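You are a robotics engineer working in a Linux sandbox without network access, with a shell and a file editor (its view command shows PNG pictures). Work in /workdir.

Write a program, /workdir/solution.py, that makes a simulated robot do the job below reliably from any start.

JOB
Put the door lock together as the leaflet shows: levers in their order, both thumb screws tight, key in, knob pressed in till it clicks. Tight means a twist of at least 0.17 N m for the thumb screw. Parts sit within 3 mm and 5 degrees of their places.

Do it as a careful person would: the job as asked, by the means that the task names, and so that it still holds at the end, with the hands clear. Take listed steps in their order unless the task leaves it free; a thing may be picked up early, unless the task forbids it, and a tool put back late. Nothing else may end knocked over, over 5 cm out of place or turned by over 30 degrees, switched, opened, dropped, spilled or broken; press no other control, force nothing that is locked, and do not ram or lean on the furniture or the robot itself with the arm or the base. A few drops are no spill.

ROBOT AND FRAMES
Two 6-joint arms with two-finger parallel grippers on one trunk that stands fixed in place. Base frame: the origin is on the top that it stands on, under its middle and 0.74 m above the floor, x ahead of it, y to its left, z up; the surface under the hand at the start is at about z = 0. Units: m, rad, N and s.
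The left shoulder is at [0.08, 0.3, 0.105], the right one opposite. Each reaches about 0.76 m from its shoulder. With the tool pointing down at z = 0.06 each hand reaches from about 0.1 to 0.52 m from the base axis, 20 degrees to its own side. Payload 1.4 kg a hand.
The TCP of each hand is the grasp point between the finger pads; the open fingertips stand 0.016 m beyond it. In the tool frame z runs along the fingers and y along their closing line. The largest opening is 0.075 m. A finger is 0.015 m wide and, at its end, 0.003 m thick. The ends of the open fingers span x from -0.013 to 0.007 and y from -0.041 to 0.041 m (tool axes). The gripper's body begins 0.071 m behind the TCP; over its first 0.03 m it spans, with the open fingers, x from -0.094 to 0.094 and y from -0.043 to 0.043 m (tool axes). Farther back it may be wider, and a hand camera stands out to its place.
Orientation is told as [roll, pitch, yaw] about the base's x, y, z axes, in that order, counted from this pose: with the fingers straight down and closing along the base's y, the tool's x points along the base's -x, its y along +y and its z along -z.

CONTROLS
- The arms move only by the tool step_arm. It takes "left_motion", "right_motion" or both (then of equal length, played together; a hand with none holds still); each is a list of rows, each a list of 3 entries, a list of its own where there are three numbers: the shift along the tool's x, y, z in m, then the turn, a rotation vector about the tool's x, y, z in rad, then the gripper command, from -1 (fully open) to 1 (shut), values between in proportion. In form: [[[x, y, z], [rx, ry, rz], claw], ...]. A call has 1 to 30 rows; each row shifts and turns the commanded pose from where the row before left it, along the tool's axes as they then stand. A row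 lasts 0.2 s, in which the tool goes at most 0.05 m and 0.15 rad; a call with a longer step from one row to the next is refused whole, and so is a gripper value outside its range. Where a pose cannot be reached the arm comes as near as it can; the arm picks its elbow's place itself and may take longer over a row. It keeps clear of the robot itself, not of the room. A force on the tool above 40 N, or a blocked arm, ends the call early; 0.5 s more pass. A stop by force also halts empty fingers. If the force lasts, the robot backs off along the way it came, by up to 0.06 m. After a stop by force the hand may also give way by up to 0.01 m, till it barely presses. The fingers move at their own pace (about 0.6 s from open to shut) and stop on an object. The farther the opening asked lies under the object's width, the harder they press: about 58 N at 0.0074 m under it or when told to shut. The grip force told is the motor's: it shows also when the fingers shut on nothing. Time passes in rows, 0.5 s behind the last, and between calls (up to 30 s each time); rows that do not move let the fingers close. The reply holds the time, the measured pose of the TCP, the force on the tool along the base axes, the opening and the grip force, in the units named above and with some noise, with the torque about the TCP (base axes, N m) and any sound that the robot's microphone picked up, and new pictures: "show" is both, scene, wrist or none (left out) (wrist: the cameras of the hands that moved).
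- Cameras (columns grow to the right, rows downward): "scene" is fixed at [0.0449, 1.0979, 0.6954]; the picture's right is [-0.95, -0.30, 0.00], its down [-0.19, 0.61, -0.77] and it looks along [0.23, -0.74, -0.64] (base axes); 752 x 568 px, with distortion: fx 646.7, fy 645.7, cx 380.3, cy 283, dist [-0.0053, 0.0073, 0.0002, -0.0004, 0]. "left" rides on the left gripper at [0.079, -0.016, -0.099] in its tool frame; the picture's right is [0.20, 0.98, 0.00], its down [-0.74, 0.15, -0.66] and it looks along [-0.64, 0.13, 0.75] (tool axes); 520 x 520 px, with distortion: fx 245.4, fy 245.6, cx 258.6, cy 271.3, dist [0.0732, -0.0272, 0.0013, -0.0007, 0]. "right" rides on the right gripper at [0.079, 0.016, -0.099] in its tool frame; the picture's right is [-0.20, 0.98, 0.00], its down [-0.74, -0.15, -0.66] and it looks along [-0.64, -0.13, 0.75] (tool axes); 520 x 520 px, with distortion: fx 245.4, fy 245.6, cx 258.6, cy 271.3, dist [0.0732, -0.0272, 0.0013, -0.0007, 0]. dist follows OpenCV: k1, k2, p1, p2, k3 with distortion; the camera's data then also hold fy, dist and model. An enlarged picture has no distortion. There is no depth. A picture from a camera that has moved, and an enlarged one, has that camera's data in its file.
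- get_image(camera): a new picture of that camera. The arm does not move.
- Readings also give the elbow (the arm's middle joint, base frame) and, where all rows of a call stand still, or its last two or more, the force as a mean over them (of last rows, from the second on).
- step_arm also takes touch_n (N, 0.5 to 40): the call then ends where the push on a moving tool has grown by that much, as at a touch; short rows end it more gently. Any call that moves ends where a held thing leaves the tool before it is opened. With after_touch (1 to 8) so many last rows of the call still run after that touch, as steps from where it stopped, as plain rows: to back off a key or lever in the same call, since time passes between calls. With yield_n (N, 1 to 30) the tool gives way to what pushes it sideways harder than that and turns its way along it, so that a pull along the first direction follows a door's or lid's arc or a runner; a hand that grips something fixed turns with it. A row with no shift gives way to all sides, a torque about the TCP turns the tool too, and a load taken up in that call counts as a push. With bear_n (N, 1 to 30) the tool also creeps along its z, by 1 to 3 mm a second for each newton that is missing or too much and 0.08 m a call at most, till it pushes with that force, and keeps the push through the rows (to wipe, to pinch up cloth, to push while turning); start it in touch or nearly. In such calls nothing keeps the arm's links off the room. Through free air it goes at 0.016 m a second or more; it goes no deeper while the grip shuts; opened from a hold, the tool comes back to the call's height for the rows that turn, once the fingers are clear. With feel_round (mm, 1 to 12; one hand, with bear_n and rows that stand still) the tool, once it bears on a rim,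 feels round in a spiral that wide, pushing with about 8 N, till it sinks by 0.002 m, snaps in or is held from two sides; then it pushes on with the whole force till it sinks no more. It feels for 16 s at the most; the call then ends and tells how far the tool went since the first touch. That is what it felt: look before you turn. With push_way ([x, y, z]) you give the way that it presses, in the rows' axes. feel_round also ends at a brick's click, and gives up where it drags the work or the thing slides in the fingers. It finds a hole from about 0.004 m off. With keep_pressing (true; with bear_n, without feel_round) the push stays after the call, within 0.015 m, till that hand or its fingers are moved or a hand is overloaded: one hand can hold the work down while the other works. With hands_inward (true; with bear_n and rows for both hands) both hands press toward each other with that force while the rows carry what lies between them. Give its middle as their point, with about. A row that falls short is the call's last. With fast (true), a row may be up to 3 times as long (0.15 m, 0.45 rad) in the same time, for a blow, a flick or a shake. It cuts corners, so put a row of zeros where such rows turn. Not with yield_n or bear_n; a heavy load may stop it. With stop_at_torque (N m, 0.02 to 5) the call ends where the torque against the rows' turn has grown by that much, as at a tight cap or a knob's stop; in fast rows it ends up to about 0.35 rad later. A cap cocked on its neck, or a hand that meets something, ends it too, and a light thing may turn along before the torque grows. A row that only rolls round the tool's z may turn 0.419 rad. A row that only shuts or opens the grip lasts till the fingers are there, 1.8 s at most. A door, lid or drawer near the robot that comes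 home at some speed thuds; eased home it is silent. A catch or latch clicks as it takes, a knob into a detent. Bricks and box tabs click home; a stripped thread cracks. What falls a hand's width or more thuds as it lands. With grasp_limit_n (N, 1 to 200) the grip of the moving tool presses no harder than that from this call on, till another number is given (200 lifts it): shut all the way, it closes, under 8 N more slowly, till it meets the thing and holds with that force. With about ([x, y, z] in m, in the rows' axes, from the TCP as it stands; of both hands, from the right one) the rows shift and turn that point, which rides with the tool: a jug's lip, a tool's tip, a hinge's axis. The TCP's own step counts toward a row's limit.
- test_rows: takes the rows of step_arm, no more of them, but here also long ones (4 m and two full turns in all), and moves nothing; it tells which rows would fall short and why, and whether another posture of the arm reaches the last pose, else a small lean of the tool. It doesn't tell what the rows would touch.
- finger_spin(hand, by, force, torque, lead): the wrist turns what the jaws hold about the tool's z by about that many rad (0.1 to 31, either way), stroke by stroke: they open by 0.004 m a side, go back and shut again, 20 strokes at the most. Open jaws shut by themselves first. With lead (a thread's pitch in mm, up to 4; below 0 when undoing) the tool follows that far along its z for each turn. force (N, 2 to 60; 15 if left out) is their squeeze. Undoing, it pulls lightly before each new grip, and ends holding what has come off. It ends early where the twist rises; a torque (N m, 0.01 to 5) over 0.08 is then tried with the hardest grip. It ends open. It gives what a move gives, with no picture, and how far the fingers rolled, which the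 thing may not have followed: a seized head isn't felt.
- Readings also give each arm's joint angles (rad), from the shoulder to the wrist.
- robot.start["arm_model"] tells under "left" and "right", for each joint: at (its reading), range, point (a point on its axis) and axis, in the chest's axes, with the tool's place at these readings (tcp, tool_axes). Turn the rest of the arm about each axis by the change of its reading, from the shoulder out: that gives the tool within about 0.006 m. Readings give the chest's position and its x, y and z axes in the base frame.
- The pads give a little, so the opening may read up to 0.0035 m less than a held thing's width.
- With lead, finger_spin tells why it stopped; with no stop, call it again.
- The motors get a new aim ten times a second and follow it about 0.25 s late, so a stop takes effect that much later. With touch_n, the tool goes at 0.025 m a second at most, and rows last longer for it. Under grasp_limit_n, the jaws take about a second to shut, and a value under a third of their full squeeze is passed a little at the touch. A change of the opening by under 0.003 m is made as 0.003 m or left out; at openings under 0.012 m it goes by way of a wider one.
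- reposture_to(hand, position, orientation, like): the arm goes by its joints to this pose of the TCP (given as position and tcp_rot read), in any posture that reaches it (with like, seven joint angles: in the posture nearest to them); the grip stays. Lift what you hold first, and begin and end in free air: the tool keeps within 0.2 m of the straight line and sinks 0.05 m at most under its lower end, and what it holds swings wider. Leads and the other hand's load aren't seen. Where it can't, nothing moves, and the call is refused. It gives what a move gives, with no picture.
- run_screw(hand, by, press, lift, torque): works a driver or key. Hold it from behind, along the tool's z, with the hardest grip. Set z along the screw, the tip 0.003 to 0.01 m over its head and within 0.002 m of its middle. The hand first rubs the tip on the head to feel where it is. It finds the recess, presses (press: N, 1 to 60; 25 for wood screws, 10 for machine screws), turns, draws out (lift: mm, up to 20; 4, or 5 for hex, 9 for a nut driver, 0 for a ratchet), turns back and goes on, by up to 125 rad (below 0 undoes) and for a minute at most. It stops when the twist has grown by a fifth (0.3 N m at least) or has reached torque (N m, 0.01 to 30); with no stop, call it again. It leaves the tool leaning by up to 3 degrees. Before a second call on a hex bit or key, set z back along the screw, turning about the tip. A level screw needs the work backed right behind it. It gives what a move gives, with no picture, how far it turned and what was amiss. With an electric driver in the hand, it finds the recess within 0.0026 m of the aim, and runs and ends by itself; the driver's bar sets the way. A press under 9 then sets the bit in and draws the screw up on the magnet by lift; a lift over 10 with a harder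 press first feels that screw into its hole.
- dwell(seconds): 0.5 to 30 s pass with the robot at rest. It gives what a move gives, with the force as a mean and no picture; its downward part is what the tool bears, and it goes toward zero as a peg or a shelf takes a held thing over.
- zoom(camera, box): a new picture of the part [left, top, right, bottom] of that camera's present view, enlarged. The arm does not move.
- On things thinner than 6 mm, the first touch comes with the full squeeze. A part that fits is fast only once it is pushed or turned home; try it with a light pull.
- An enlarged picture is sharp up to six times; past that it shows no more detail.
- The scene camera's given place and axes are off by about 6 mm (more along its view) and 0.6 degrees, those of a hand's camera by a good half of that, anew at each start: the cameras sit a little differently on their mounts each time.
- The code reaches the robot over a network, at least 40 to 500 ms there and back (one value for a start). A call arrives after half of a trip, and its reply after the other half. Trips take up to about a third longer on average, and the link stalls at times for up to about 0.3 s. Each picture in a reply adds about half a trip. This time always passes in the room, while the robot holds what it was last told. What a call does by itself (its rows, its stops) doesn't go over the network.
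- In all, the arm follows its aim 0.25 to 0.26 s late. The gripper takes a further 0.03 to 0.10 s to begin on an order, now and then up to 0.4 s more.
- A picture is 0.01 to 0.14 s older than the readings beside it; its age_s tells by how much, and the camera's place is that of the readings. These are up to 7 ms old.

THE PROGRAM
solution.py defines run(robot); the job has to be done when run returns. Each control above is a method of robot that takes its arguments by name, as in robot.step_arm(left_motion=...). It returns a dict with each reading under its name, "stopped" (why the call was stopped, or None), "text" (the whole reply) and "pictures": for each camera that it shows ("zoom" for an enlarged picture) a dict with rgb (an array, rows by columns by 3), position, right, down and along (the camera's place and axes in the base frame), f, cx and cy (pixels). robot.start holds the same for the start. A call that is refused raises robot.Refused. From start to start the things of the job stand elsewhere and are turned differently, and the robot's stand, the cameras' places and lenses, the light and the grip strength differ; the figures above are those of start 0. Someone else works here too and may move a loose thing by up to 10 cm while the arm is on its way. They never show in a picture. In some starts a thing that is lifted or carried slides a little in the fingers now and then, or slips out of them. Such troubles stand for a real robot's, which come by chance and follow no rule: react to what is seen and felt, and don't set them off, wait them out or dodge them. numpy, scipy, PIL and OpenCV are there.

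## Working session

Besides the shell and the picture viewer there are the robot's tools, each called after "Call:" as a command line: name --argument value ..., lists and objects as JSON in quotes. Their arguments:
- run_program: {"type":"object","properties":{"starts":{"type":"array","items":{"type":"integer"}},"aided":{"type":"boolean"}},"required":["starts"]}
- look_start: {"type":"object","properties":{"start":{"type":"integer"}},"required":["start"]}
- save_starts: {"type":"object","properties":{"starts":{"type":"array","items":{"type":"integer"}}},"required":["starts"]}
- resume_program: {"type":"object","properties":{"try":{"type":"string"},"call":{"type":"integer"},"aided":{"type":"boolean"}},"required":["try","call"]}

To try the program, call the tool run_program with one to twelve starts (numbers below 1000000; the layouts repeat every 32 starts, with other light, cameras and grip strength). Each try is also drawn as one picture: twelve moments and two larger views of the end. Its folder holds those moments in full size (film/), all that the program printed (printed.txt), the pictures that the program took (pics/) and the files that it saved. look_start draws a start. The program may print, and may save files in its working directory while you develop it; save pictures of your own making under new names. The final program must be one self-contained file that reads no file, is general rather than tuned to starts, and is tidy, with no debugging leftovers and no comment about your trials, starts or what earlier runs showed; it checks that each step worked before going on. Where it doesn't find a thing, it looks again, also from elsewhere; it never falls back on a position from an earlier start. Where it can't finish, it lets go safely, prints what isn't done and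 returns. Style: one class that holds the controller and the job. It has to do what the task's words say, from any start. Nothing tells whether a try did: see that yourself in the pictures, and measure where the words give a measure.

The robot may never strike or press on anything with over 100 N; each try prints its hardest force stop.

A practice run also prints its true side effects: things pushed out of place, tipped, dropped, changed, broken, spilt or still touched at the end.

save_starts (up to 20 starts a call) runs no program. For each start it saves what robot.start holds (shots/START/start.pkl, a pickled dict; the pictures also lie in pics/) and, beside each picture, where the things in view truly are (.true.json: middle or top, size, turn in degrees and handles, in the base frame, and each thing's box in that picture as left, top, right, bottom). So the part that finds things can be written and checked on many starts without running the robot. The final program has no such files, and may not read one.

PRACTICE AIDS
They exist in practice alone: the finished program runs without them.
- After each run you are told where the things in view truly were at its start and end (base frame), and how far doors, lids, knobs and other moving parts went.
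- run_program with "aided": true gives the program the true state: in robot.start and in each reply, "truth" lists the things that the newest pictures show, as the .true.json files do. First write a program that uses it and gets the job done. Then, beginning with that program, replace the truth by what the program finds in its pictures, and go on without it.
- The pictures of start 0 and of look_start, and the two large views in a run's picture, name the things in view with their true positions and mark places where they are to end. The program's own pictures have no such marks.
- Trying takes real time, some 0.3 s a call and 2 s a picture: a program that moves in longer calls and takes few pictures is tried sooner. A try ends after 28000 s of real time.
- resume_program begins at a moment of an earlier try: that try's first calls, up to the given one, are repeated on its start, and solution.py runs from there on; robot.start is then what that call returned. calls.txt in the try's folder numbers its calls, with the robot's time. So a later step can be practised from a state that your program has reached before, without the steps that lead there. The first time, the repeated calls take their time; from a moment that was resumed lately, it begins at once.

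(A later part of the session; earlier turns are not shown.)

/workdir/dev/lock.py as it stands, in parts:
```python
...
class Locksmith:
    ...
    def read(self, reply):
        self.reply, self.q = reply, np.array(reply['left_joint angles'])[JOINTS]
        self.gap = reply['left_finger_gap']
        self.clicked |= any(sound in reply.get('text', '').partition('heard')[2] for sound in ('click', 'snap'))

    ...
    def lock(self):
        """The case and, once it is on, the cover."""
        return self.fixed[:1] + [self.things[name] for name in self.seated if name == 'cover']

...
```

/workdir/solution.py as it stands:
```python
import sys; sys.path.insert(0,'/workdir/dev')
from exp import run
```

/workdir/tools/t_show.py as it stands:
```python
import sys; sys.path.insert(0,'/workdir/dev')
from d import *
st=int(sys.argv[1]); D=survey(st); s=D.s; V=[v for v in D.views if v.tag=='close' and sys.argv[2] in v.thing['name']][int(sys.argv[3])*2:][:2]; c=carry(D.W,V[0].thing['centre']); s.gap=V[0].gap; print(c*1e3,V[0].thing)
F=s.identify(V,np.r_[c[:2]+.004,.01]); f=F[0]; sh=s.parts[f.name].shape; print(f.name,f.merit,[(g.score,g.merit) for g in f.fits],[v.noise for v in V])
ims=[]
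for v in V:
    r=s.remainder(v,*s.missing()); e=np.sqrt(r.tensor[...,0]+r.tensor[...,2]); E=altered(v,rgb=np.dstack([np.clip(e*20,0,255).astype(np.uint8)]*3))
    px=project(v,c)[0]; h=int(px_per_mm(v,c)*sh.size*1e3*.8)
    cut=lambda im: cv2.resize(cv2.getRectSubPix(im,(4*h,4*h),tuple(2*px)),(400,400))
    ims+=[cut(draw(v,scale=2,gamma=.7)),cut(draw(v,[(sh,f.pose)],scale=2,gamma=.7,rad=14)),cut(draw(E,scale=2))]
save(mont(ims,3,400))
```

```bash
cd /workdir; cat src/p5_see.py
```

```text
    # ------------------------------------------------------------ looking

    def look(self, point, radius):
        """An enlarged picture of the hand camera round a point."""
        seen = carry(inv(self.tool() @ self.lens()), point)
        lens = self.robot.start['pictures']['left']
        size, slope = np.array(lens['rgb'].shape[1::-1]), seen[:2] / max(seen[2], 0.02)
        bend = 1 + min(slope @ slope, 1.5) * lens['dist'][0]
        half = np.clip(lens['f'] * radius / max(seen[2], 0.02), size.min() / 12, size.min() / 2)
        centre = np.clip((lens['cx'], lens['cy']) + lens['f'] * slope * bend, half, size - half)
        box = np.round(np.r_[centre - half, centre + half]).astype(int).tolist()
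        view = make_view(self.robot.zoom(camera='left', box=box)['pictures']['zoom'])
        self.q = view.q = self.solve(view.pose @ inv(self.mount), self.q, self.chain, margin=-0.1)[0]
        view.pose = self.tool() @ self.lens()
        return view

    def overlook(self, point):
        """An enlarged picture of the scene camera round a point on the lock, its pose corrected by the lock; or None."""
        whole, first = make_view(self.robot.start['pictures']['scene']), self.scene is None
        whole.pose = self.stand @ whole.pose if first else self.scene
        half = np.array(whole.rgb.shape[1::-1]) / (8 if first else 12)
        box = np.round(np.tile(project(whole, point)[0], 2) + np.r_[-half, half]).astype(int).tolist()
        view = make_view(self.robot.zoom(camera='scene', box=box)['pictures']['zoom'])
        view.pose, view.tool = whole.pose @ inv(pose_of(self.robot.start['pictures']['scene'])) @ view.pose, self.tool()
        marks = joined(self.fixed + self.lock()[1:] if first else self.lock(), self.case.middle, 0.2)
        fit = self.track(view, marks, np.eye(4), *((12, 2) if first else (1, 0.2)), self.apart_from(view, marks))
        if fit.score < 0.35:
            return None
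        self.scene, view.pose = inv(fit.pose) @ whole.pose, inv(fit.pose) @ view.pose
        return self.overlook(point) if first else view

    def hand_in(self, view):
        """The fingers and the gripper's body as things (shape, pose) in a view."""
        tool = view.pose @ inv(self.lens()) if view.tool is None else view.tool
        return [(finger, tool @ pose(side * self.gap / 2 * Y)) for finger, side in zip(self.fingers, (1, -1))] + [(self.body, tool)]

    def in_the_way(self, view, *skip):
        """What may hide a part in a view. Flat battens are left out."""
        hand = self.hand_in(view)
        things = [thing for thing in self.known(*skip) if thing[0].core is not None or not 0 < thing[0].high[2] < 8 * MM]
        if self.held and self.held.name not in skip:
            things.append((self.held.shape, hand[-1][1] @ self.held.grip))
        return hand + things

    def apart_from(self, view, marks):
        return [thing for thing in self.in_the_way(view) if not any(thing is mark for mark in marks.members)]

    def lock(self):
        """The case and, once it is on, the cover."""
        return self.fixed[:1] + [self.things[name] for name in self.seated if name == 'cover']

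    def track(self, view, shape, expected, shift, angle, others):
        """The best fit of a shape near an expected pose, with doubts in mm and degrees."""
        middle, prior = carry(expected, shape.middle), spread(shift, angle)
        ray = unit(middle - view.pose[:3, 3])
        steps = (0, -1, 1, -2, 2)[:1 + 2 * min(int(np.max(angle) * DEG * shape.size / 0.004), 2)]
        depths = (0, -1, 1)[:1 + 2 * (np.max(shift) > 3)]
        guesses = [nudged(expected, np.r_[ray * d * np.max(shift) * MM, ray * a * np.max(angle) * DEG], middle)
                   for a in steps for d in depths]
        starts = [expected] + [place for _, place in slide(view, shape, guesses, 2.5 * np.max(shift) * MM, others)[:3]]
        fits = [refine(view, shape, place, prior, others, (5, 3, 1.5), expected, 600) for place in starts]
        return refine(view, shape, max(fits, key=lambda fit: fit.score).pose, prior, others, (1.5, 1, 0.7), expected)

    def see_fingers(self):
        """Learn from the open fingers how the camera truly sits on the hand."""
        view = self.look(self.tool()[:3, 3], 0.06)
        view.pose = self.mount
        both = joined([(finger, pose(side * self.gap / 2 * Y)) for finger, side in zip(self.fingers, (1, -1))], 0 * Z, 0.1)
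        starts = pose(3 * MM * np.vstack([0 * X, np.eye(3), -np.eye(3)]))
        fit = max((refine(view, both, start, spread(4, 0.3), (), (6, 4, 2, 1, 0.7), np.eye(4)) for start in starts),
                  key=lambda fit: fit.score)
        if fit.score > 0.45:
            doubt = np.linalg.inv(spread(0.4, 0.3))
            shift = np.eye(6)
            shift[:3, 3:] = np.cross(np.eye(3), self.mount[:3, 3]).T
            self.flaws[5] = twist_to(self.mount, inv(fit.pose) @ self.mount, self.mount[:3, 3])
            self.mount_seen = self.flaws[5].copy(), np.linalg.inv(shift @ doubt @ shift.T)
        return fit.score > 0.45

    def anchor(self, view, shift=2.5, angle=1):
        """Correct the view's pose and the arm's model by the case and the board, where enough of them is in sight."""
        pivot = ground(view, np.array(view.rgb.shape[1::-1]) / 2)
        marks = joined(self.fixed + self.lock()[1:], pivot, 0.2)
        others = self.apart_from(view, marks)
        fit = self.track(view, marks, np.eye(4), shift, angle, others)
        if fit.score < 0.4 or fit.count < 300:
            return False
        fit = refine(view, marks, fit.pose, spread(20, 5), others, (1, 0.7))
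        seen = inv(fit.pose) @ view.pose
        rates = self.jacobian(*self.arm(view.q)[1:], pivot)
        doubt = 6 * np.linalg.inv(fit.info) + 0.0008 ** 2 * rates @ rates.T + np.linalg.inv(spread(0.15, 0.04))
        self.sightings.append((view.q, self.way, seen, pivot, np.linalg.inv(np.linalg.cholesky(doubt))))
        self.local = np.eye(4)
        self.calibrate()
        view.pose = self.tool() @ self.lens()
        fit = refine(view, marks, view.pose @ inv(seen), spread(0.7, 0.2), self.apart_from(view, marks), (1, 0.7), np.eye(4))
        self.local = inv(fit.pose)
        view.pose = self.local @ view.pose
        return True

    def vantages(self, point, reach, slopes, skip=(), aim=(27, 0)):
        """Joint angles, clear of everything, from which the camera sees a point so far up and aside; their slopes."""
        ways = [(h, s, r) for s in slopes for h in range(0, 360, 30 if s else 360) for r in range(0, 360, 30)]
        frames = Rotation.from_euler('ZXZ', np.array(ways) + (0, 180, 0), degrees=True).as_matrix()
        cameras = pose(point - reach * frames[:, :, 2], frames @ turn(-np.array([*aim, 0]) * DEG))
        q, reached = self.solve(cameras @ inv(self.lens()), margin=0.08)
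        things = [thing for thing in self.known(*skip) + self.bounds if thing[0].high[2] > 0]
        aside = norm((np.linspace(point, cameras[:, :3, 3], 9)[:5] - carry(self.stand, self.points[0]))[..., :2])
        reached &= aside.min(0) >= np.minimum(0.085, aside[0])  # the shoulder hides nothing
        reached &= [ok and in_sight(point[None] + 8 * MM * Z, eye, things)[0] for ok, eye in zip(reached, cameras[:, :3, 3])]
        reached &= self.elbow_room(q) > 0.025
        if reached.any():
            reached[reached] = self.clearance(q[reached], max(self.gap, self.opening), most=0.02) > 0.015
        return q[reached], np.array(ways)[reached, 1]

    def view_of(self, point, reach, radius, slope=28, unlike=(), skip=()):
        """Move to where the camera sees a point at about this slope, from another side than before, and look."""
        best = np.inf, None
        for stretch, aim, extra in ((1, (27, 0), 0), (0.8, (27, 0), 0.7), (1.25, (27, 0), 0.7), (1, (20, 28), 1.5), (1, (20, -28), 1.5),
                                    (0.62, (27, 0), 2.5), (1.5, (27, 0), 2.5), (1.3, (15, 30), 2.5), (1.3, (15, -30), 2.5)):
            q, slopes = self.vantages(point, reach * stretch, (0, 15, 28, 40, 52), skip, aim) if best[0] > extra + 1.5 else ((), ())
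            if len(q):
                cost = 0.6 * norm((q - self.q) * (1, 1, 1, 1, 1, 0.4)) + ((slopes - slope) / 18) ** 2 + extra
                ways = unit((self.arm(q)[0] @ self.lens())[:, :3, 3] - point)
                for before in unlike:
                    cost += 4 * np.exp(-(norm(ways - unit(before.pose[:3, 3] - point)) / 0.5) ** 2)
                best = min(best, (cost.min(), q[cost.argmin()]), key=lambda each: each[0])
        return self.look(point, radius) if best[1] is not None and self.travel(best[1]) else None

    # ------------------------------------------------------------ finding the lock and its parts

    def case_in(self, view):
        """The pose of the case in a view, tried from the darkest places on; or None."""
        rows, columns = np.mgrid[40:view.rgb.shape[0]:55, 40:view.rgb.shape[1]:55].reshape(2, -1)
        hand, spots = self.hand_in(view), ground(view, np.c_[columns, rows], 0.015)
        dark = cv2.blur(view.rgb.max(2), (41, 41))[rows, columns] + 255.0 * ~in_sight(spots, view.pose[:3, 3], hand)
        for _ in range(6):
            spot = spots[dark.argmin()]
            dark[norm(spots - spot) < 0.07] += 255
            guesses = lying_about(self.case, [np.eye(3)], 1, spot * (1, 1, 0))[0][::2]
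            fits = [refine(view, self.case, place, spread(20, 4), hand, (8, 6, 4, 3, 2, 1), most=800)
                    for _, place in slide(view, self.case, guesses, 0.07, hand, shrink=6, level=True)[:5]]
            fit = max(fits, key=lambda each: each.score)
            if fit.score > 0.47 and fit.share > 0.8 and fit.count > 150:
                return fit.pose
        return None

    def find_lock(self):
        """Find the case, take it for the frame of reference and learn the arm's flaws from several sights of it."""
        for out, heading, reach in ((0.3, -10, 0.3), (0.3, -10, 0.36), (0.3, -40, 0.3), (0.3, 20, 0.3), (0.4, -10, 0.3), (0.3, 50, 0.3)):
            view = self.view_of(self.points[0] * (1, 1, 0) + out * turn(Z * heading * DEG)[:, 0], reach, 0.2, 0)
            place = view and self.case_in(view)
            if place is not None:
                break
        else:
            raise Stuck('the lock case was not found')
        level = pose(place[:3, 3] * (1, 1, 0), turn(Z * np.arctan2(place[1, 0], place[0, 0])))
        self.stand = inv(level) @ self.stand
        self.fixed = [(shape, np.eye(4)) for shape in [self.case] + board_shapes()]
        self.foot = self.stand @ pose(self.points[0] * (1, 1, 0))
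        self.bounds = [(block(-42, 42, -42, 42, 0, 140), self.foot), (block(-38, 38, -102, 102, 0, 22), self.foot),
                       (block(-490, 55, -10, 200, -5, 300), LEAFLET)]  # the shoulder, its plate and wherever the leaflet may stand
        fingers, view.pose = self.see_fingers(), inv(place) @ view.pose
        self.anchor(view)
        for reach, slopes in ((0.25, (0, 20)), (0.38, (50,)), (0.36, (35, 50)), (0.25, (20, 35)), (0.42, (50,)), (0.3, (20, 35, 50))):
            q = self.vantages(self.case.middle, reach, slopes)[0]
            if len(q):
                apart = [norm((q - before) * (2, 1, 1, 1, 1, 0.5)) for before in [self.q] + [each[0] for each in self.sightings]]
                self.travel(q[np.min(apart, 0).argmax()])
                fingers = fingers or self.see_fingers()
                self.anchor(self.look(self.case.middle, 0.13), 8, 2.5)
        if len(self.sightings) < 3:
            raise Stuck('the lock case could not be seen well')

    def leaflet_in(self, view):
        """The pose of the leaflet's corner in a view, or None. Of like fits the outermost counts, not a printed line."""
        sheet, others = block(-420, 0, 0, 0.3, 0, 297), self.hand_in(view) + self.fixed
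        starts = [slide(view, sheet, [pose(x * X) @ LEAFLET], 0.012, others, level=True)[0][1] for x in np.arange(-0.06, 0.06, 0.012)]
        fits = [refine(view, sheet, start, spread((9, 9, 0.5), (1, 0.3, 1.5)), others) for start in starts]
        return max((fit.pose for fit in fits if fit.score > max(0.62, 0.85 * max(each.score for each in fits)) and fit.info[0, 0] > 4e6),
                   key=lambda place: place[0, 3], default=None)

    def find_leaflet(self):
        """Narrow down the room that is left to the leaflet."""
        views = []
        for _ in range(3):
            view = self.view_of(LEAFLET[:3, 3] * (1, 1, 0) - 0.03 * Y, 0.32, 0.2, 10, views)
            if view:
                views.append(view)
                self.anchor(view, 4, 1)
                place = self.leaflet_in(view)
                if place is not None:
                    self.bounds[-1] = block(-440, 10, -5, 200, -5, 300), place
                    return

    def remainder(self, view, *skip):
        """A view with all blanked out that the hand and the known things account for."""
        eye, size = view.pose[:3, 3], view.rgb.shape[:2]
        scale = px_per_mm(view, ground(view, np.array(size[::-1]) / 2))
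        grid = ground(view, np.mgrid[1:size[0]:4, 1:size[1]:4][::-1].reshape(2, -1).T, 0.002)
        solid = [thing for thing in self.in_the_way(view, *skip) if not any(thing is mark for mark in self.fixed)]
        free = in_sight(grid, eye, solid + self.bounds) & (unit(eye - grid)[:, 2] > 0.4) & (norm(grid - self.foot[:3, 3]) < REACH)
        free &= (np.abs(carry(inv(self.stand), grid)[:, :2] - FIELD.mean(0)) < np.ptp(FIELD, axis=0) / 2).all(1)
        mask = cv2.resize(free.reshape(len(range(1, size[0], 4)), -1).astype(np.uint8), size[::-1])
        edges = outline(joined(self.fixed, 0 * Z, 1), np.eye(4), eye, solid)[0]
        return altered(blanked(view, cv2.erode(mask, disc(3 * scale + 5)), edges, 1.6 * scale + 2), scale=scale)

    @staticmethod
    def cluster_at(view, spot):
        """The points of the cluster of sharp edges at a spot in a remainder, or None. Mere lines do not count."""
        strong, blobs = sharp(view), []
        labels = ndimage.label(cv2.dilate(strong, disc(7 * view.scale)))[0] * strong
        for label in np.flatnonzero(np.bincount(labels.ravel())[1:] > 50 * view.scale) + 1:
            tensors = view.tensor[labels == label]
            xx, xy, yy = (tensors / (tensors[:, :1] + tensors[:, 2:])).mean(0)
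            points = ground(view, np.argwhere(labels == label)[:, ::-1], spot[2])
            if np.hypot(xx - yy, 2 * xy) < 0.9 and norm(points - spot).min() < 0.035:
                blobs.append(points[norm(points - spot) < 0.16])
        return min(blobs, key=lambda points: (norm(points - spot).min() + 0.012) / len(points) ** 0.5, default=None)

    def judge(self, view, name, place, prior, widths):
        """Fit a part to a view (widths in mm); its merit tells how well the edges of both account for each other."""
        shape = self.parts[name].shape
        scale = px_per_mm(view, carry(place, shape.middle))
        fit = refine(view, shape, place, prior, view.others, np.maximum(scale * np.array(widths), 0.7))
        fit.merit = fit.bulk = 0.0
        if fit.count and len(view.sharp):
            near = cKDTree(project(view, carry(fit.pose, shape.skin[::1 + len(shape.skin) // 400]))[0]).query(view.sharp)[0] < 7 * scale
            met = cKDTree(project(view, fit.points)[0]).query(view.sharp)[0] < scale + 2
            shown = min(fit.share, fit.count * 0.8 * MM / shape.size)
            fit.merit, fit.bulk = fit.score * (shown * (met & near).sum() / (near.sum() + 3)) ** 0.5, met.sum() / scale
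        return fit

    def triangulate(self, views, name, place):
        """Fit a part to each of some views in turn, each fit being what the next one expects."""
        part, fits = self.parts[name], []
        prior, shape = spread((8, 8, 5), 9, part.sway), part.shape
        for view, widths in zip([*views, views[0]], [(2.5, 1.3, 0.6)] + [(3, 1.6, 0.8, 0.4, 0.25)] * (len(views) - 1) + [(1.3, 0.6, 0.25)]):
            fits.append(self.judge(view, name, place, prior, widths))
            place, prior = fits[-1].pose, loosened(fits[-1].info, spread(0.7, 0.3, part.sway))
        top = carry(place, 0.8 * shape.high * Z)
        at_home = any(norm(top - carry(home, 0.8 * shape.high * Z)) < 0.008 for home in part.homes)
        if at_home:  # its rest holds its foot, and hides much of it
            foot = part.homes[0][:3, 3]
            place = pose(foot, turn(np.cross(place[:3, 2], unit(top - foot))) @ place[:3, :3])
        room = self.room(carry(place, shape.skin) + 3 * MM * Z, self.missing() + [name])
        afloat, sunk, merits = max(room.min() - 5.5 * MM, 0), np.mean(room <= 0), np.array([fit.merit for fit in fits[1:]])
        merit = (merits.mean() + merits.min()) / 2 * np.exp(-afloat / 0.012) * (1 - sunk) * (1 + 0.35 * at_home)
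        hues = [hue_at(view, shape, place, view.others) for view in views] if part.hue and merit > 0.2 else []
        merit *= max((0.7 + 0.3 * np.exp(-((hue - part.hue) / 14) ** 2) for hue in hues if hue is not None), default=1)
        return NS(name=name, pose=place, merit=merit, worth=merit * sum(fit.bulk for fit in fits[1:]) ** 0.2, fits=fits[1:])

    def identify(self, views, spot):
        """Fits of the loose parts to what some views show round a spot, the best first."""
        screws = sorted((name for name in self.parts if 'screw' in name), key=lambda name: self.merits.get(name, 0))
        names = [name for name in self.parts if self.merits.get(name, 0) < 1 and name != screws[1]]
        plain, found = [self.remainder(view, *self.missing()) for view in views], []
        shown = {name: [coiled(view, spot) for view in plain] if name == 'spring' else plain for name in names}
        for view in {id(view): view for each in shown.values() for view in each}.values():
            view.others, view.sharp = self.in_the_way(view, *self.missing()), np.argwhere(sharp(view))[::5, ::-1]
        for k, view in enumerate(plain):
            points = self.cluster_at(view, spot)
            if points is None:
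                continue
            middle, span = (points.min(0) + points.max(0)) / 2, norm(np.ptp(points, axis=0))
            spots = [np.r_[middle[:2], level] for level in self.levels(middle)]
            for name in names:
                part, turns = self.parts[name], shown[name][k:] + shown[name][:k]
                many = 10 if part.shape.size < 0.05 and name != 'spring' else 2
                reach, shrink = min(abs(span - 0.9 * part.shape.size) / 2 + 0.014, 0.07), int(np.clip(2.6 * view.scale, 3, 8))
                starts = [place for at in spots if span > 0.4 * part.shape.size for guesses in lying_about(part.shape, part.rests, part.fold, at)
                          for _, place in slide(turns[0], part.shape, guesses, reach, turns[0].others, shrink, level=True)[:many]]
                starts += [home for home in part.homes if norm(home[:2, 3] - spot[:2]) < 0.07]
                prior = spread((10, 10, 4), 9, part.sway)
                found += [(self.judge(turns[0], name, start, prior, (3.5, 2, 1, 0.5)), name, turns) for start in starts]
        found.sort(key=lambda each: -each[0].merit * each[0].bulk ** 0.2)
        fits = sorted((self.triangulate(turns, name, fit.pose) for fit, name, turns in found[:14]), key=lambda fit: -fit.worth)
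        return self.polish(fits, shown) if fits else fits

    def polish(self, fits, shown):
        """Try the best fits turned about and jostled, as long as they leave room for doubt."""
        for trial, about in enumerate([2 * Z, Z, -Z, 2 * X, 2 * Y] + [0 * Z] * 24):
            if not 0.08 < fits[0].merit < 0.5 + 0.1 * (trial < 11):
                break
            best = fits[min(trial % 3 // 2 * (trial > 4), len(fits) - 1)]
            part, turns = self.parts[best.name], shown[best.name][::(-1) ** trial]
            jolts = self.chance.normal(size=(6, 6)) * np.minimum((0, 0, 0.004, 0.2, 0.2, 0.003 / part.shape.size), part.sway)
            place = nudged(best.pose, np.r_[0 * Z, best.pose[:3, :3] @ about * np.pi / 2], carry(best.pose, part.shape.middle))
            guesses = nudged(place, jolts * (not about.any()), carry(place, part.shape.middle))
            start = slide(turns[0], part.shape, guesses, 0.01, turns[0].others, 4, level=True)[0][1]
            fits = sorted(fits + [self.triangulate(turns, best.name, start)], key=lambda fit: -fit.worth)
        return fits

    def levels(self, spot):
        """The heights of the surfaces round a spot."""
        heights, around = np.arange(46, -13, -1) * MM, spot * (1, 1, 0) + 0.008 * np.array([X, Y, -X, -Y])
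        tops = heights[(self.room(around[:, None] + np.outer(heights - MM / 2, Z), self.missing()) <= 0).argmax(1)]
        return np.unique(np.r_[tops, min(tops.min(), 0)])

    def busy_spots(self, views):
        """Points on the table, and how densely edges of more than one direction that nothing accounts for lie round each."""
        spots = carry(self.stand, np.mgrid[FIELD[0, 0]:FIELD[1, 0]:0.005, FIELD[0, 1]:FIELD[1, 1]:0.005, 0.02:0.021].reshape(3, -1).T)
        total, count = np.zeros(len(spots)), 0.5
        for view in views:
            rest, pixels = self.remainder(view), project(view, spots)[0]
            edges = rest.tensor * (sharp(rest) / (rest.tensor[..., 0] + rest.tensor[..., 2] + 1))[..., None].astype(np.float32)
            xx, xy, yy = cv2.GaussianBlur(edges, (0, 0), 9 * rest.scale).transpose(2, 0, 1) * rest.scale
            seen = in_picture(rest, pixels)
            x, y = np.round(pixels[seen]).astype(int).T
            total[seen] += (xx + yy - np.hypot(xx - yy, 2 * xy))[y, x]
            count = count + seen
        return spots, total / count

    def missing(self):
        """The parts whose place is not surely known."""
        return [name for name, part in self.parts.items() if self.merits.get(name, 0) < part.sure]

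    def examine(self, spot):
        """Look at a spot from two sides and note the parts that lie there."""
        views, radius = [], 0.125
        for _ in range(2):
            view = self.view_of(spot, 0.24, 0.15, unlike=views)
            if view is None:
                continue
            self.anchor(view)
            if not views:
                points = self.cluster_at(self.remainder(view, *self.missing()), spot)
                if points is None:
                    continue
                spot, radius = (points.min(0) + points.max(0)) / 2, np.clip(norm(np.ptp(points, axis=0)) / 2 + 0.035, 0.06, 0.125)
            views.append(self.look(spot, radius))
        while views and self.missing():
            fits = self.identify(views, spot)
            if not fits or not self.believe(fits[0]):
                return
            if distance(self.parts[fits[0].name].shape, carry(inv(fits[0].pose), spot[None]), 0.02)[0] < 0.02:
                return

    def believe(self, fit):
        """Note a fit if it is better than what is known of that part and of that place. Tells whether it was."""
        part = self.parts[fit.name]
        middle = carry(fit.pose, part.shape.middle)
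        rivals = [name for name, (shape, place) in self.things.items() if name == fit.name or norm(carry(place, shape.middle) - middle) < 0.008]
        if fit.merit <= max([part.clear] + [self.merits[name] for name in rivals]):
            return False
        for name in rivals:
            self.forget(name)
        self.note(fit.name, fit.pose, fit.merit)
        return True

    def search(self, centres, tries):
        """Look down on these places, then closely at the busiest spots, till no part is missing or so many were in vain."""
        views = []
        for centre in centres:
            view = self.view_of(np.array([*centre[:2], 0]), 0.32, 0.2, 0)
            if view:
                self.anchor(view, 4, 1)
                views.append(view)
        spots, heat = self.busy_spots(views)
        for home in [home for name in self.missing() for home in self.parts[name].homes[:1]]:
            heat[norm((spots - home[:3, 3])[:, :2]).argmin()] += 0.15
        while self.missing() and tries and heat.max() > 0.01:
            spot, before = spots[heat.argmax()], dict(self.merits)
            self.examine(spot)
            tries -= self.merits == before
            heat[norm(spots - spot) < 0.03] = 0
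            for shape, place in (self.things[name] for name in self.merits if self.merits[name] != before.get(name)):
                heat *= distance(shape, carry(inv(place), spots), 0.04) ** 3 / 0.04 ** 3
        return not self.missing()

    def find_parts(self, near=None):
        """Find the parts that are missing: near a place if one is given, then all over the table."""
        around = [] if near is None else [near + 0.1 * turn(Z * a * DEG)[:, 0] for a in (45, 135, 225, 315)]
        if not (around and (self.search([near], 2) or self.search(around, 4))):
            for xs, ys in (((0.22, 0.01, -0.2, -0.41), (-0.14, 0.1)), ((-0.45, -0.3, -0.1, 0.12, 0.3), (0.2, -0.02, -0.2))):
                self.search([(x, y) for i, x in enumerate(xs) for y in ys[::(-1) ** i]], 9)
                if len(self.things) == len(self.parts):
                    break
        self.merits, self.floor = {name: max(merit, self.parts[name].sure) for name, merit in self.merits.items()}, TABLE

    def note(self, name, place, merit=1.0):
        self.things[name], self.merits[name] = (self.parts[name].shape, place), merit

    def forget(self, name):
        self.things.pop(name, None)
        self.merits.pop(name, None)
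```

```bash
cd /workdir; cat tools/mk.py; python tools/mk.py exp; awk 'length>130{print FILENAME":"FNR":"length}' src/p*.py | wc -l; awk 'length>135' src/p*.py | wc -l; awk 'length>120' src/p*.py | wc -l; python - <<'E'
import ast,re,collections
src=open('/workdir/dev/lock.py').read(); t=ast.parse(src)
words=collections.Counter(re.findall(r'\w+',src))
for n in ast.walk(t):
    if isinstance(n,(ast.FunctionDef,ast.ClassDef)):
        if words[n.name]<2: print('unused def',n.name)
    if isinstance(n,ast.FunctionDef):
        loads={m.id for m in ast.walk(n) if isinstance(m,ast.Name) and isinstance(m.ctx,ast.Load)}
        stores={m.id for m in ast.walk(n) if isinstance(m,ast.Name) and isinstance(m.ctx,ast.Store)}|{a.arg for a in n.args.args}
        u=stores-loads-{'_'}
        if u: print(n.name,'unused',u)
for n in t.body:
    if isinstance(n,ast.Assign):
        for m in ast.walk(n.targets[0]):
            if isinstance(m,ast.Name) and words[m.id]<2: print('unused const',m.id)
attrs=collections.defaultdict(lambda:[0,0])
for n in ast.walk(t):
    if isinstance(n,ast.Attribute): attrs[n.attr][isinstance(n.ctx,ast.Store)]+=1
    if isinstance(n,ast.Call) and getattr(n.func,'id','')=='NS':
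        for k in n.keywords:
            if k.arg: attrs[k.arg][1]+=1
print('never read',[a for a,(r,w) in attrs.items() if w and not r])
E
for r in 99 102 104 107; do grep -B14 "^TIGHTEN" runs/039_start$r/log.txt | grep -E "step 30|step [0-9]+ .*g[345][0-9]" | sed -E 's/.* T([-0-9.]+) gap([0-9.]+) g([0-9]+).*/\1@\3/' | tr '\n' ' '; echo; done
```

```text
import glob,sys
src=''.join(open(f).read() for f in sorted(glob.glob('/workdir/src/p*.py')))
open('/workdir/dev/lock.py','w').write(src)
if len(sys.argv)>1:
    open('/workdir/solution.py','w').write(src if sys.argv[1]=='final' else "import sys; sys.path.insert(0,'/workdir/dev')\nfrom %s import run\n"%sys.argv[1])
39
19
107
unused def run
unused def __init__
track unused {'self'}
never read ['fits']
0.02@44 0.32@45 0.02@44 0.42@45 0.02@34 0.40@35 0.03@37 0.42@34 
-0.02@38 0.34@38 0.07@37 0.35@38 0.01@38 0.50@36 0.02@38 0.41@33 
0.01@46 0.40@46 -0.01@46 0.43@46 0.02@35 0.27@33 0.00@34 0.27@33 
0.02@58 0.37@58 0.04@58 0.51@58 -0.01@38 0.43@37 0.01@39 0.44@34 
```

```bash
cd /workdir; grep -n "fits\b\|track" dev/harness.py tools/t_id*.py tools/t_show.py | cut -c1-200; grep -n "self.track" src/*.py | cut -c1-60; awk 'length>130{print FILENAME":"FNR":"$0}' src/p*.py | cut -c5-
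```

```text
tools/t_show.py:4:F=s.identify(V,np.r_[c[:2]+.004,.01]); f=F[0]; sh=s.parts[f.name].shape; print(f.name,f.merit,[(g.score,g.merit) for g in f.fits],[v.noise for v in V])
src/p5_see.py:27:        fit = self.track(view, marks, np.ey
src/p5_see.py:86:        fit = self.track(view, marks, np.ey
src/p6_work.py:152:        return self.track(shown, part.sha
p2_parts.py:55:            prism(rect(24.4, 39.4, -4.15, 4.15), 0, 4.35, cut=True), prism(rect(39, 45, notch - 2.07, notch + 2.07), 0, 4.35, cut=True)]
p2_parts.py:89:             [prism(rect(-105, -15, -137, -113), 0, 14), *(lathe([(3.2, 0), (3.2, 14)], (x, -125), cut=True) for x in (-91, -29))],
p2_parts.py:148:              rests=rests, steady=[rest for rest in rests if stays(shape, rest)], homes=[], grips=grips, widths=widths, costs=costs,
p2_parts.py:156:    grips = [grip for x in (10, 14, 18, 22) for depth in (3, 0) for grip in pinch((x, 0, 6), Y, 7.6, depth, abs(x - 14) / 20 + (3 - depth) / 3)]
p2_parts.py:159:    grips = pinch((0, 0, 16), Y, 17.9, 4, 0, half) + pinch((0, 0, 20), Y, 17.9, 3.5, 0.5, half) + pinch((-4, 0, 10), X, 25.9, 3, 0.8)
p2_parts.py:171:    for name, belly, notch, z, hue in (('brass', -9.5, -2.08, 10.9, 38), ('copper', -8, 0, 15.3, 23), ('blue', -6.5, 2.08, 19.6, 214)):
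p2_parts.py:173:    grips = [grip for a in range(-45, 46, 15) for grip in pinch((0, 0, 9), turn(Z * (37.6 + a) * DEG) @ Y, 29.6, 4, (a / 40) ** 2)]
p2_parts.py:174:    parts['cover'] = make_part(cover_solids(), (0, 0, 27), 3, [(0, 0)], [(pose(np.r_[SPINDLE, 0] * MM) @ g, w, c) for g, w, c in grips])
p2_parts.py:176:        parts[name] = make_part(screw_solids(), (*at, 18.8), 9, flat + [(0, 90), (0, 70), (0, 52)], pinch((0, 0, 18), Y, 22.7, 4), np.inf,
p2_parts.py:181:    grips = [grip for grip in pinch((0, 0, 67), Y, 46, 9, 0, half[:9]) if unit(grip[0][:3, :3] @ (79, -16, -106))[2] < 0.87]  # tip in sight
p4_ctrl.py:15:BALLS = np.array([(0, 45, 5, 19), (0, -45, 5, 19), (-74, 42, -85, 56), (-74, -42, -85, 56), (-22, 42, -75, 56), (-22, -42, -75, 56),
p4_ctrl.py:162:                                              orientation=Rotation.from_matrix(tool[:3, :3] * (-1, 1, -1)).as_euler('xyz').tolist()))
p4_ctrl.py:184:        self.bias = self.bias + gain * miss + np.sign(miss) * np.maximum(np.abs(miss) - np.where(gain, 0.007, 1.5 * DRAG), 0) * (1 - gain)
p4_ctrl.py:245:            out = np.minimum(out, (self.room(carry(tool, some[:, :3]), skip, most + some[:, 3].max(), self.floor) - some[:, 3]).min(-1))
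p4_ctrl.py:254:        for a, b, radius in ((foot, foot + 0.08 * Z, 0.06), (points[..., 1:2, :], points[..., 2:3, :], 0.03), (0 * X, 0.4 * Z - 0.2 * X, 0.05)):
p4_ctrl.py:275:                via = self.solve(pose([0.5 * rise + drawn * (norm(out) < 0.27)[:, None] / 4, rise + drawn]) @ tools, ends, firm=0.2)[0]
p5_see.py:36:        return [(finger, tool @ pose(side * self.gap / 2 * Y)) for finger, side in zip(self.fingers, (1, -1))] + [(self.body, tool)]
p5_see.py:120:        for stretch, aim, extra in ((1, (27, 0), 0), (0.8, (27, 0), 0.7), (1.25, (27, 0), 0.7), (1, (20, 28), 1.5), (1, (20, -28), 1.5),
p5_see.py:122:            q, slopes = self.vantages(point, reach * stretch, (0, 15, 28, 40, 52), skip, aim) if best[0] > extra + 1.5 else ((), ())
p5_see.py:151:        for out, heading, reach in ((0.3, -10, 0.3), (0.3, -10, 0.36), (0.3, -40, 0.3), (0.3, 20, 0.3), (0.4, -10, 0.3), (0.3, 50, 0.3)):
p5_see.py:163:                       (block(-490, 55, -10, 200, -5, 300), LEAFLET)]  # the shoulder, its plate and wherever the leaflet may stand
p5_see.py:166:        for reach, slopes in ((0.25, (0, 20)), (0.38, (50,)), (0.36, (35, 50)), (0.25, (20, 35)), (0.42, (50,)), (0.3, (20, 35, 50))):
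p5_see.py:179:        starts = [slide(view, sheet, [pose(x * X) @ LEAFLET], 0.012, others, level=True)[0][1] for x in np.arange(-0.06, 0.06, 0.012)]
p5_see.py:181:        return max((fit.pose for fit in fits if fit.score > max(0.62, 0.85 * max(each.score for each in fits)) and fit.info[0, 0] > 4e6),
p5_see.py:229:            near = cKDTree(project(view, carry(fit.pose, shape.skin[::1 + len(shape.skin) // 400]))[0]).query(view.sharp)[0] < 7 * scale
p5_see.py:239:        for view, widths in zip([*views, views[0]], [(2.5, 1.3, 0.6)] + [(3, 1.6, 0.8, 0.4, 0.25)] * (len(views) - 1) + [(1.3, 0.6, 0.25)]):
p5_see.py:272:                starts = [place for at in spots if span > 0.4 * part.shape.size for guesses in lying_about(part.shape, part.rests, part.fold, at)
p5_see.py:303:        spots = carry(self.stand, np.mgrid[FIELD[0, 0]:FIELD[1, 0]:0.005, FIELD[0, 1]:FIELD[1, 1]:0.005, 0.02:0.021].reshape(3, -1).T)
p5_see.py:344:        rivals = [name for name, (shape, place) in self.things.items() if name == fit.name or norm(carry(place, shape.middle) - middle) < 0.008]
p6_work.py:19:            strain += (np.maximum(0.02 - self.elbow_room(q), 0) / 0.01) ** 2 + (np.maximum(2 * STRETCHED - q[:, 2], 0) / 0.15) ** 2
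p6_work.py:20:            cost.ravel()[live] = np.where(room > 0.4 * MM, strain + 2.5 * MM / np.maximum(room, 0.4 * MM) + (tools[:, 2, 1] / 0.15) ** 2, np.inf)
p6_work.py:38:        tight = [(10, side * aside, up, price) for aside, up, price in ((4, 0, 3), (4.5, 1.5, 5), (6, 1.5, 8), (8, 2, 12)) for side in (1, -1)]
p6_work.py:118:                return NS(name=name, place=place @ part.turns[norm(miss * (9, 9, 9, 1, 1, 1)).argmin()], tool=tools[best], index=best,
p6_work.py:140:            self.glide(self.solve(pose(np.outer(np.arange(1, 6) / 5, (goal - self.tool())[:3, 3])) @ self.tool(), self.q, firm=0.3)[0], 0.005)
p6_work.py:165:            fit = self.resight(view, name, place, ((3, 3, 0.1 if name == 'spring' else 1.5), (2, 2, 3)), self.in_the_way(view, name))
p6_work.py:246:                fit = refine(views[0], held.shape, found, spread(0.3, (0.3, 0.3, 8)), self.in_the_way(views[0], held.name), (2, 1, 0.7))
p6_work.py:271:            fit = refine(view, marks, np.eye(4), spread((1, 1, 0.01), (0.005, 0.005, 0.5)), self.apart_from(view, marks), (2, 1, 0.7))
p6_work.py:345:            hover = self.over(goal, max(sill, self.entry(held.name, goal) - 2 * MM) + 0.009, self.solve(square @ inv(grip), self.q)[0])
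p6_work.py:425:                    miss[2] -= np.clip(miss[2], -2.5 * MM * (name == 'cover'), proud)  # the cover's rim is easily taken for the case's
```

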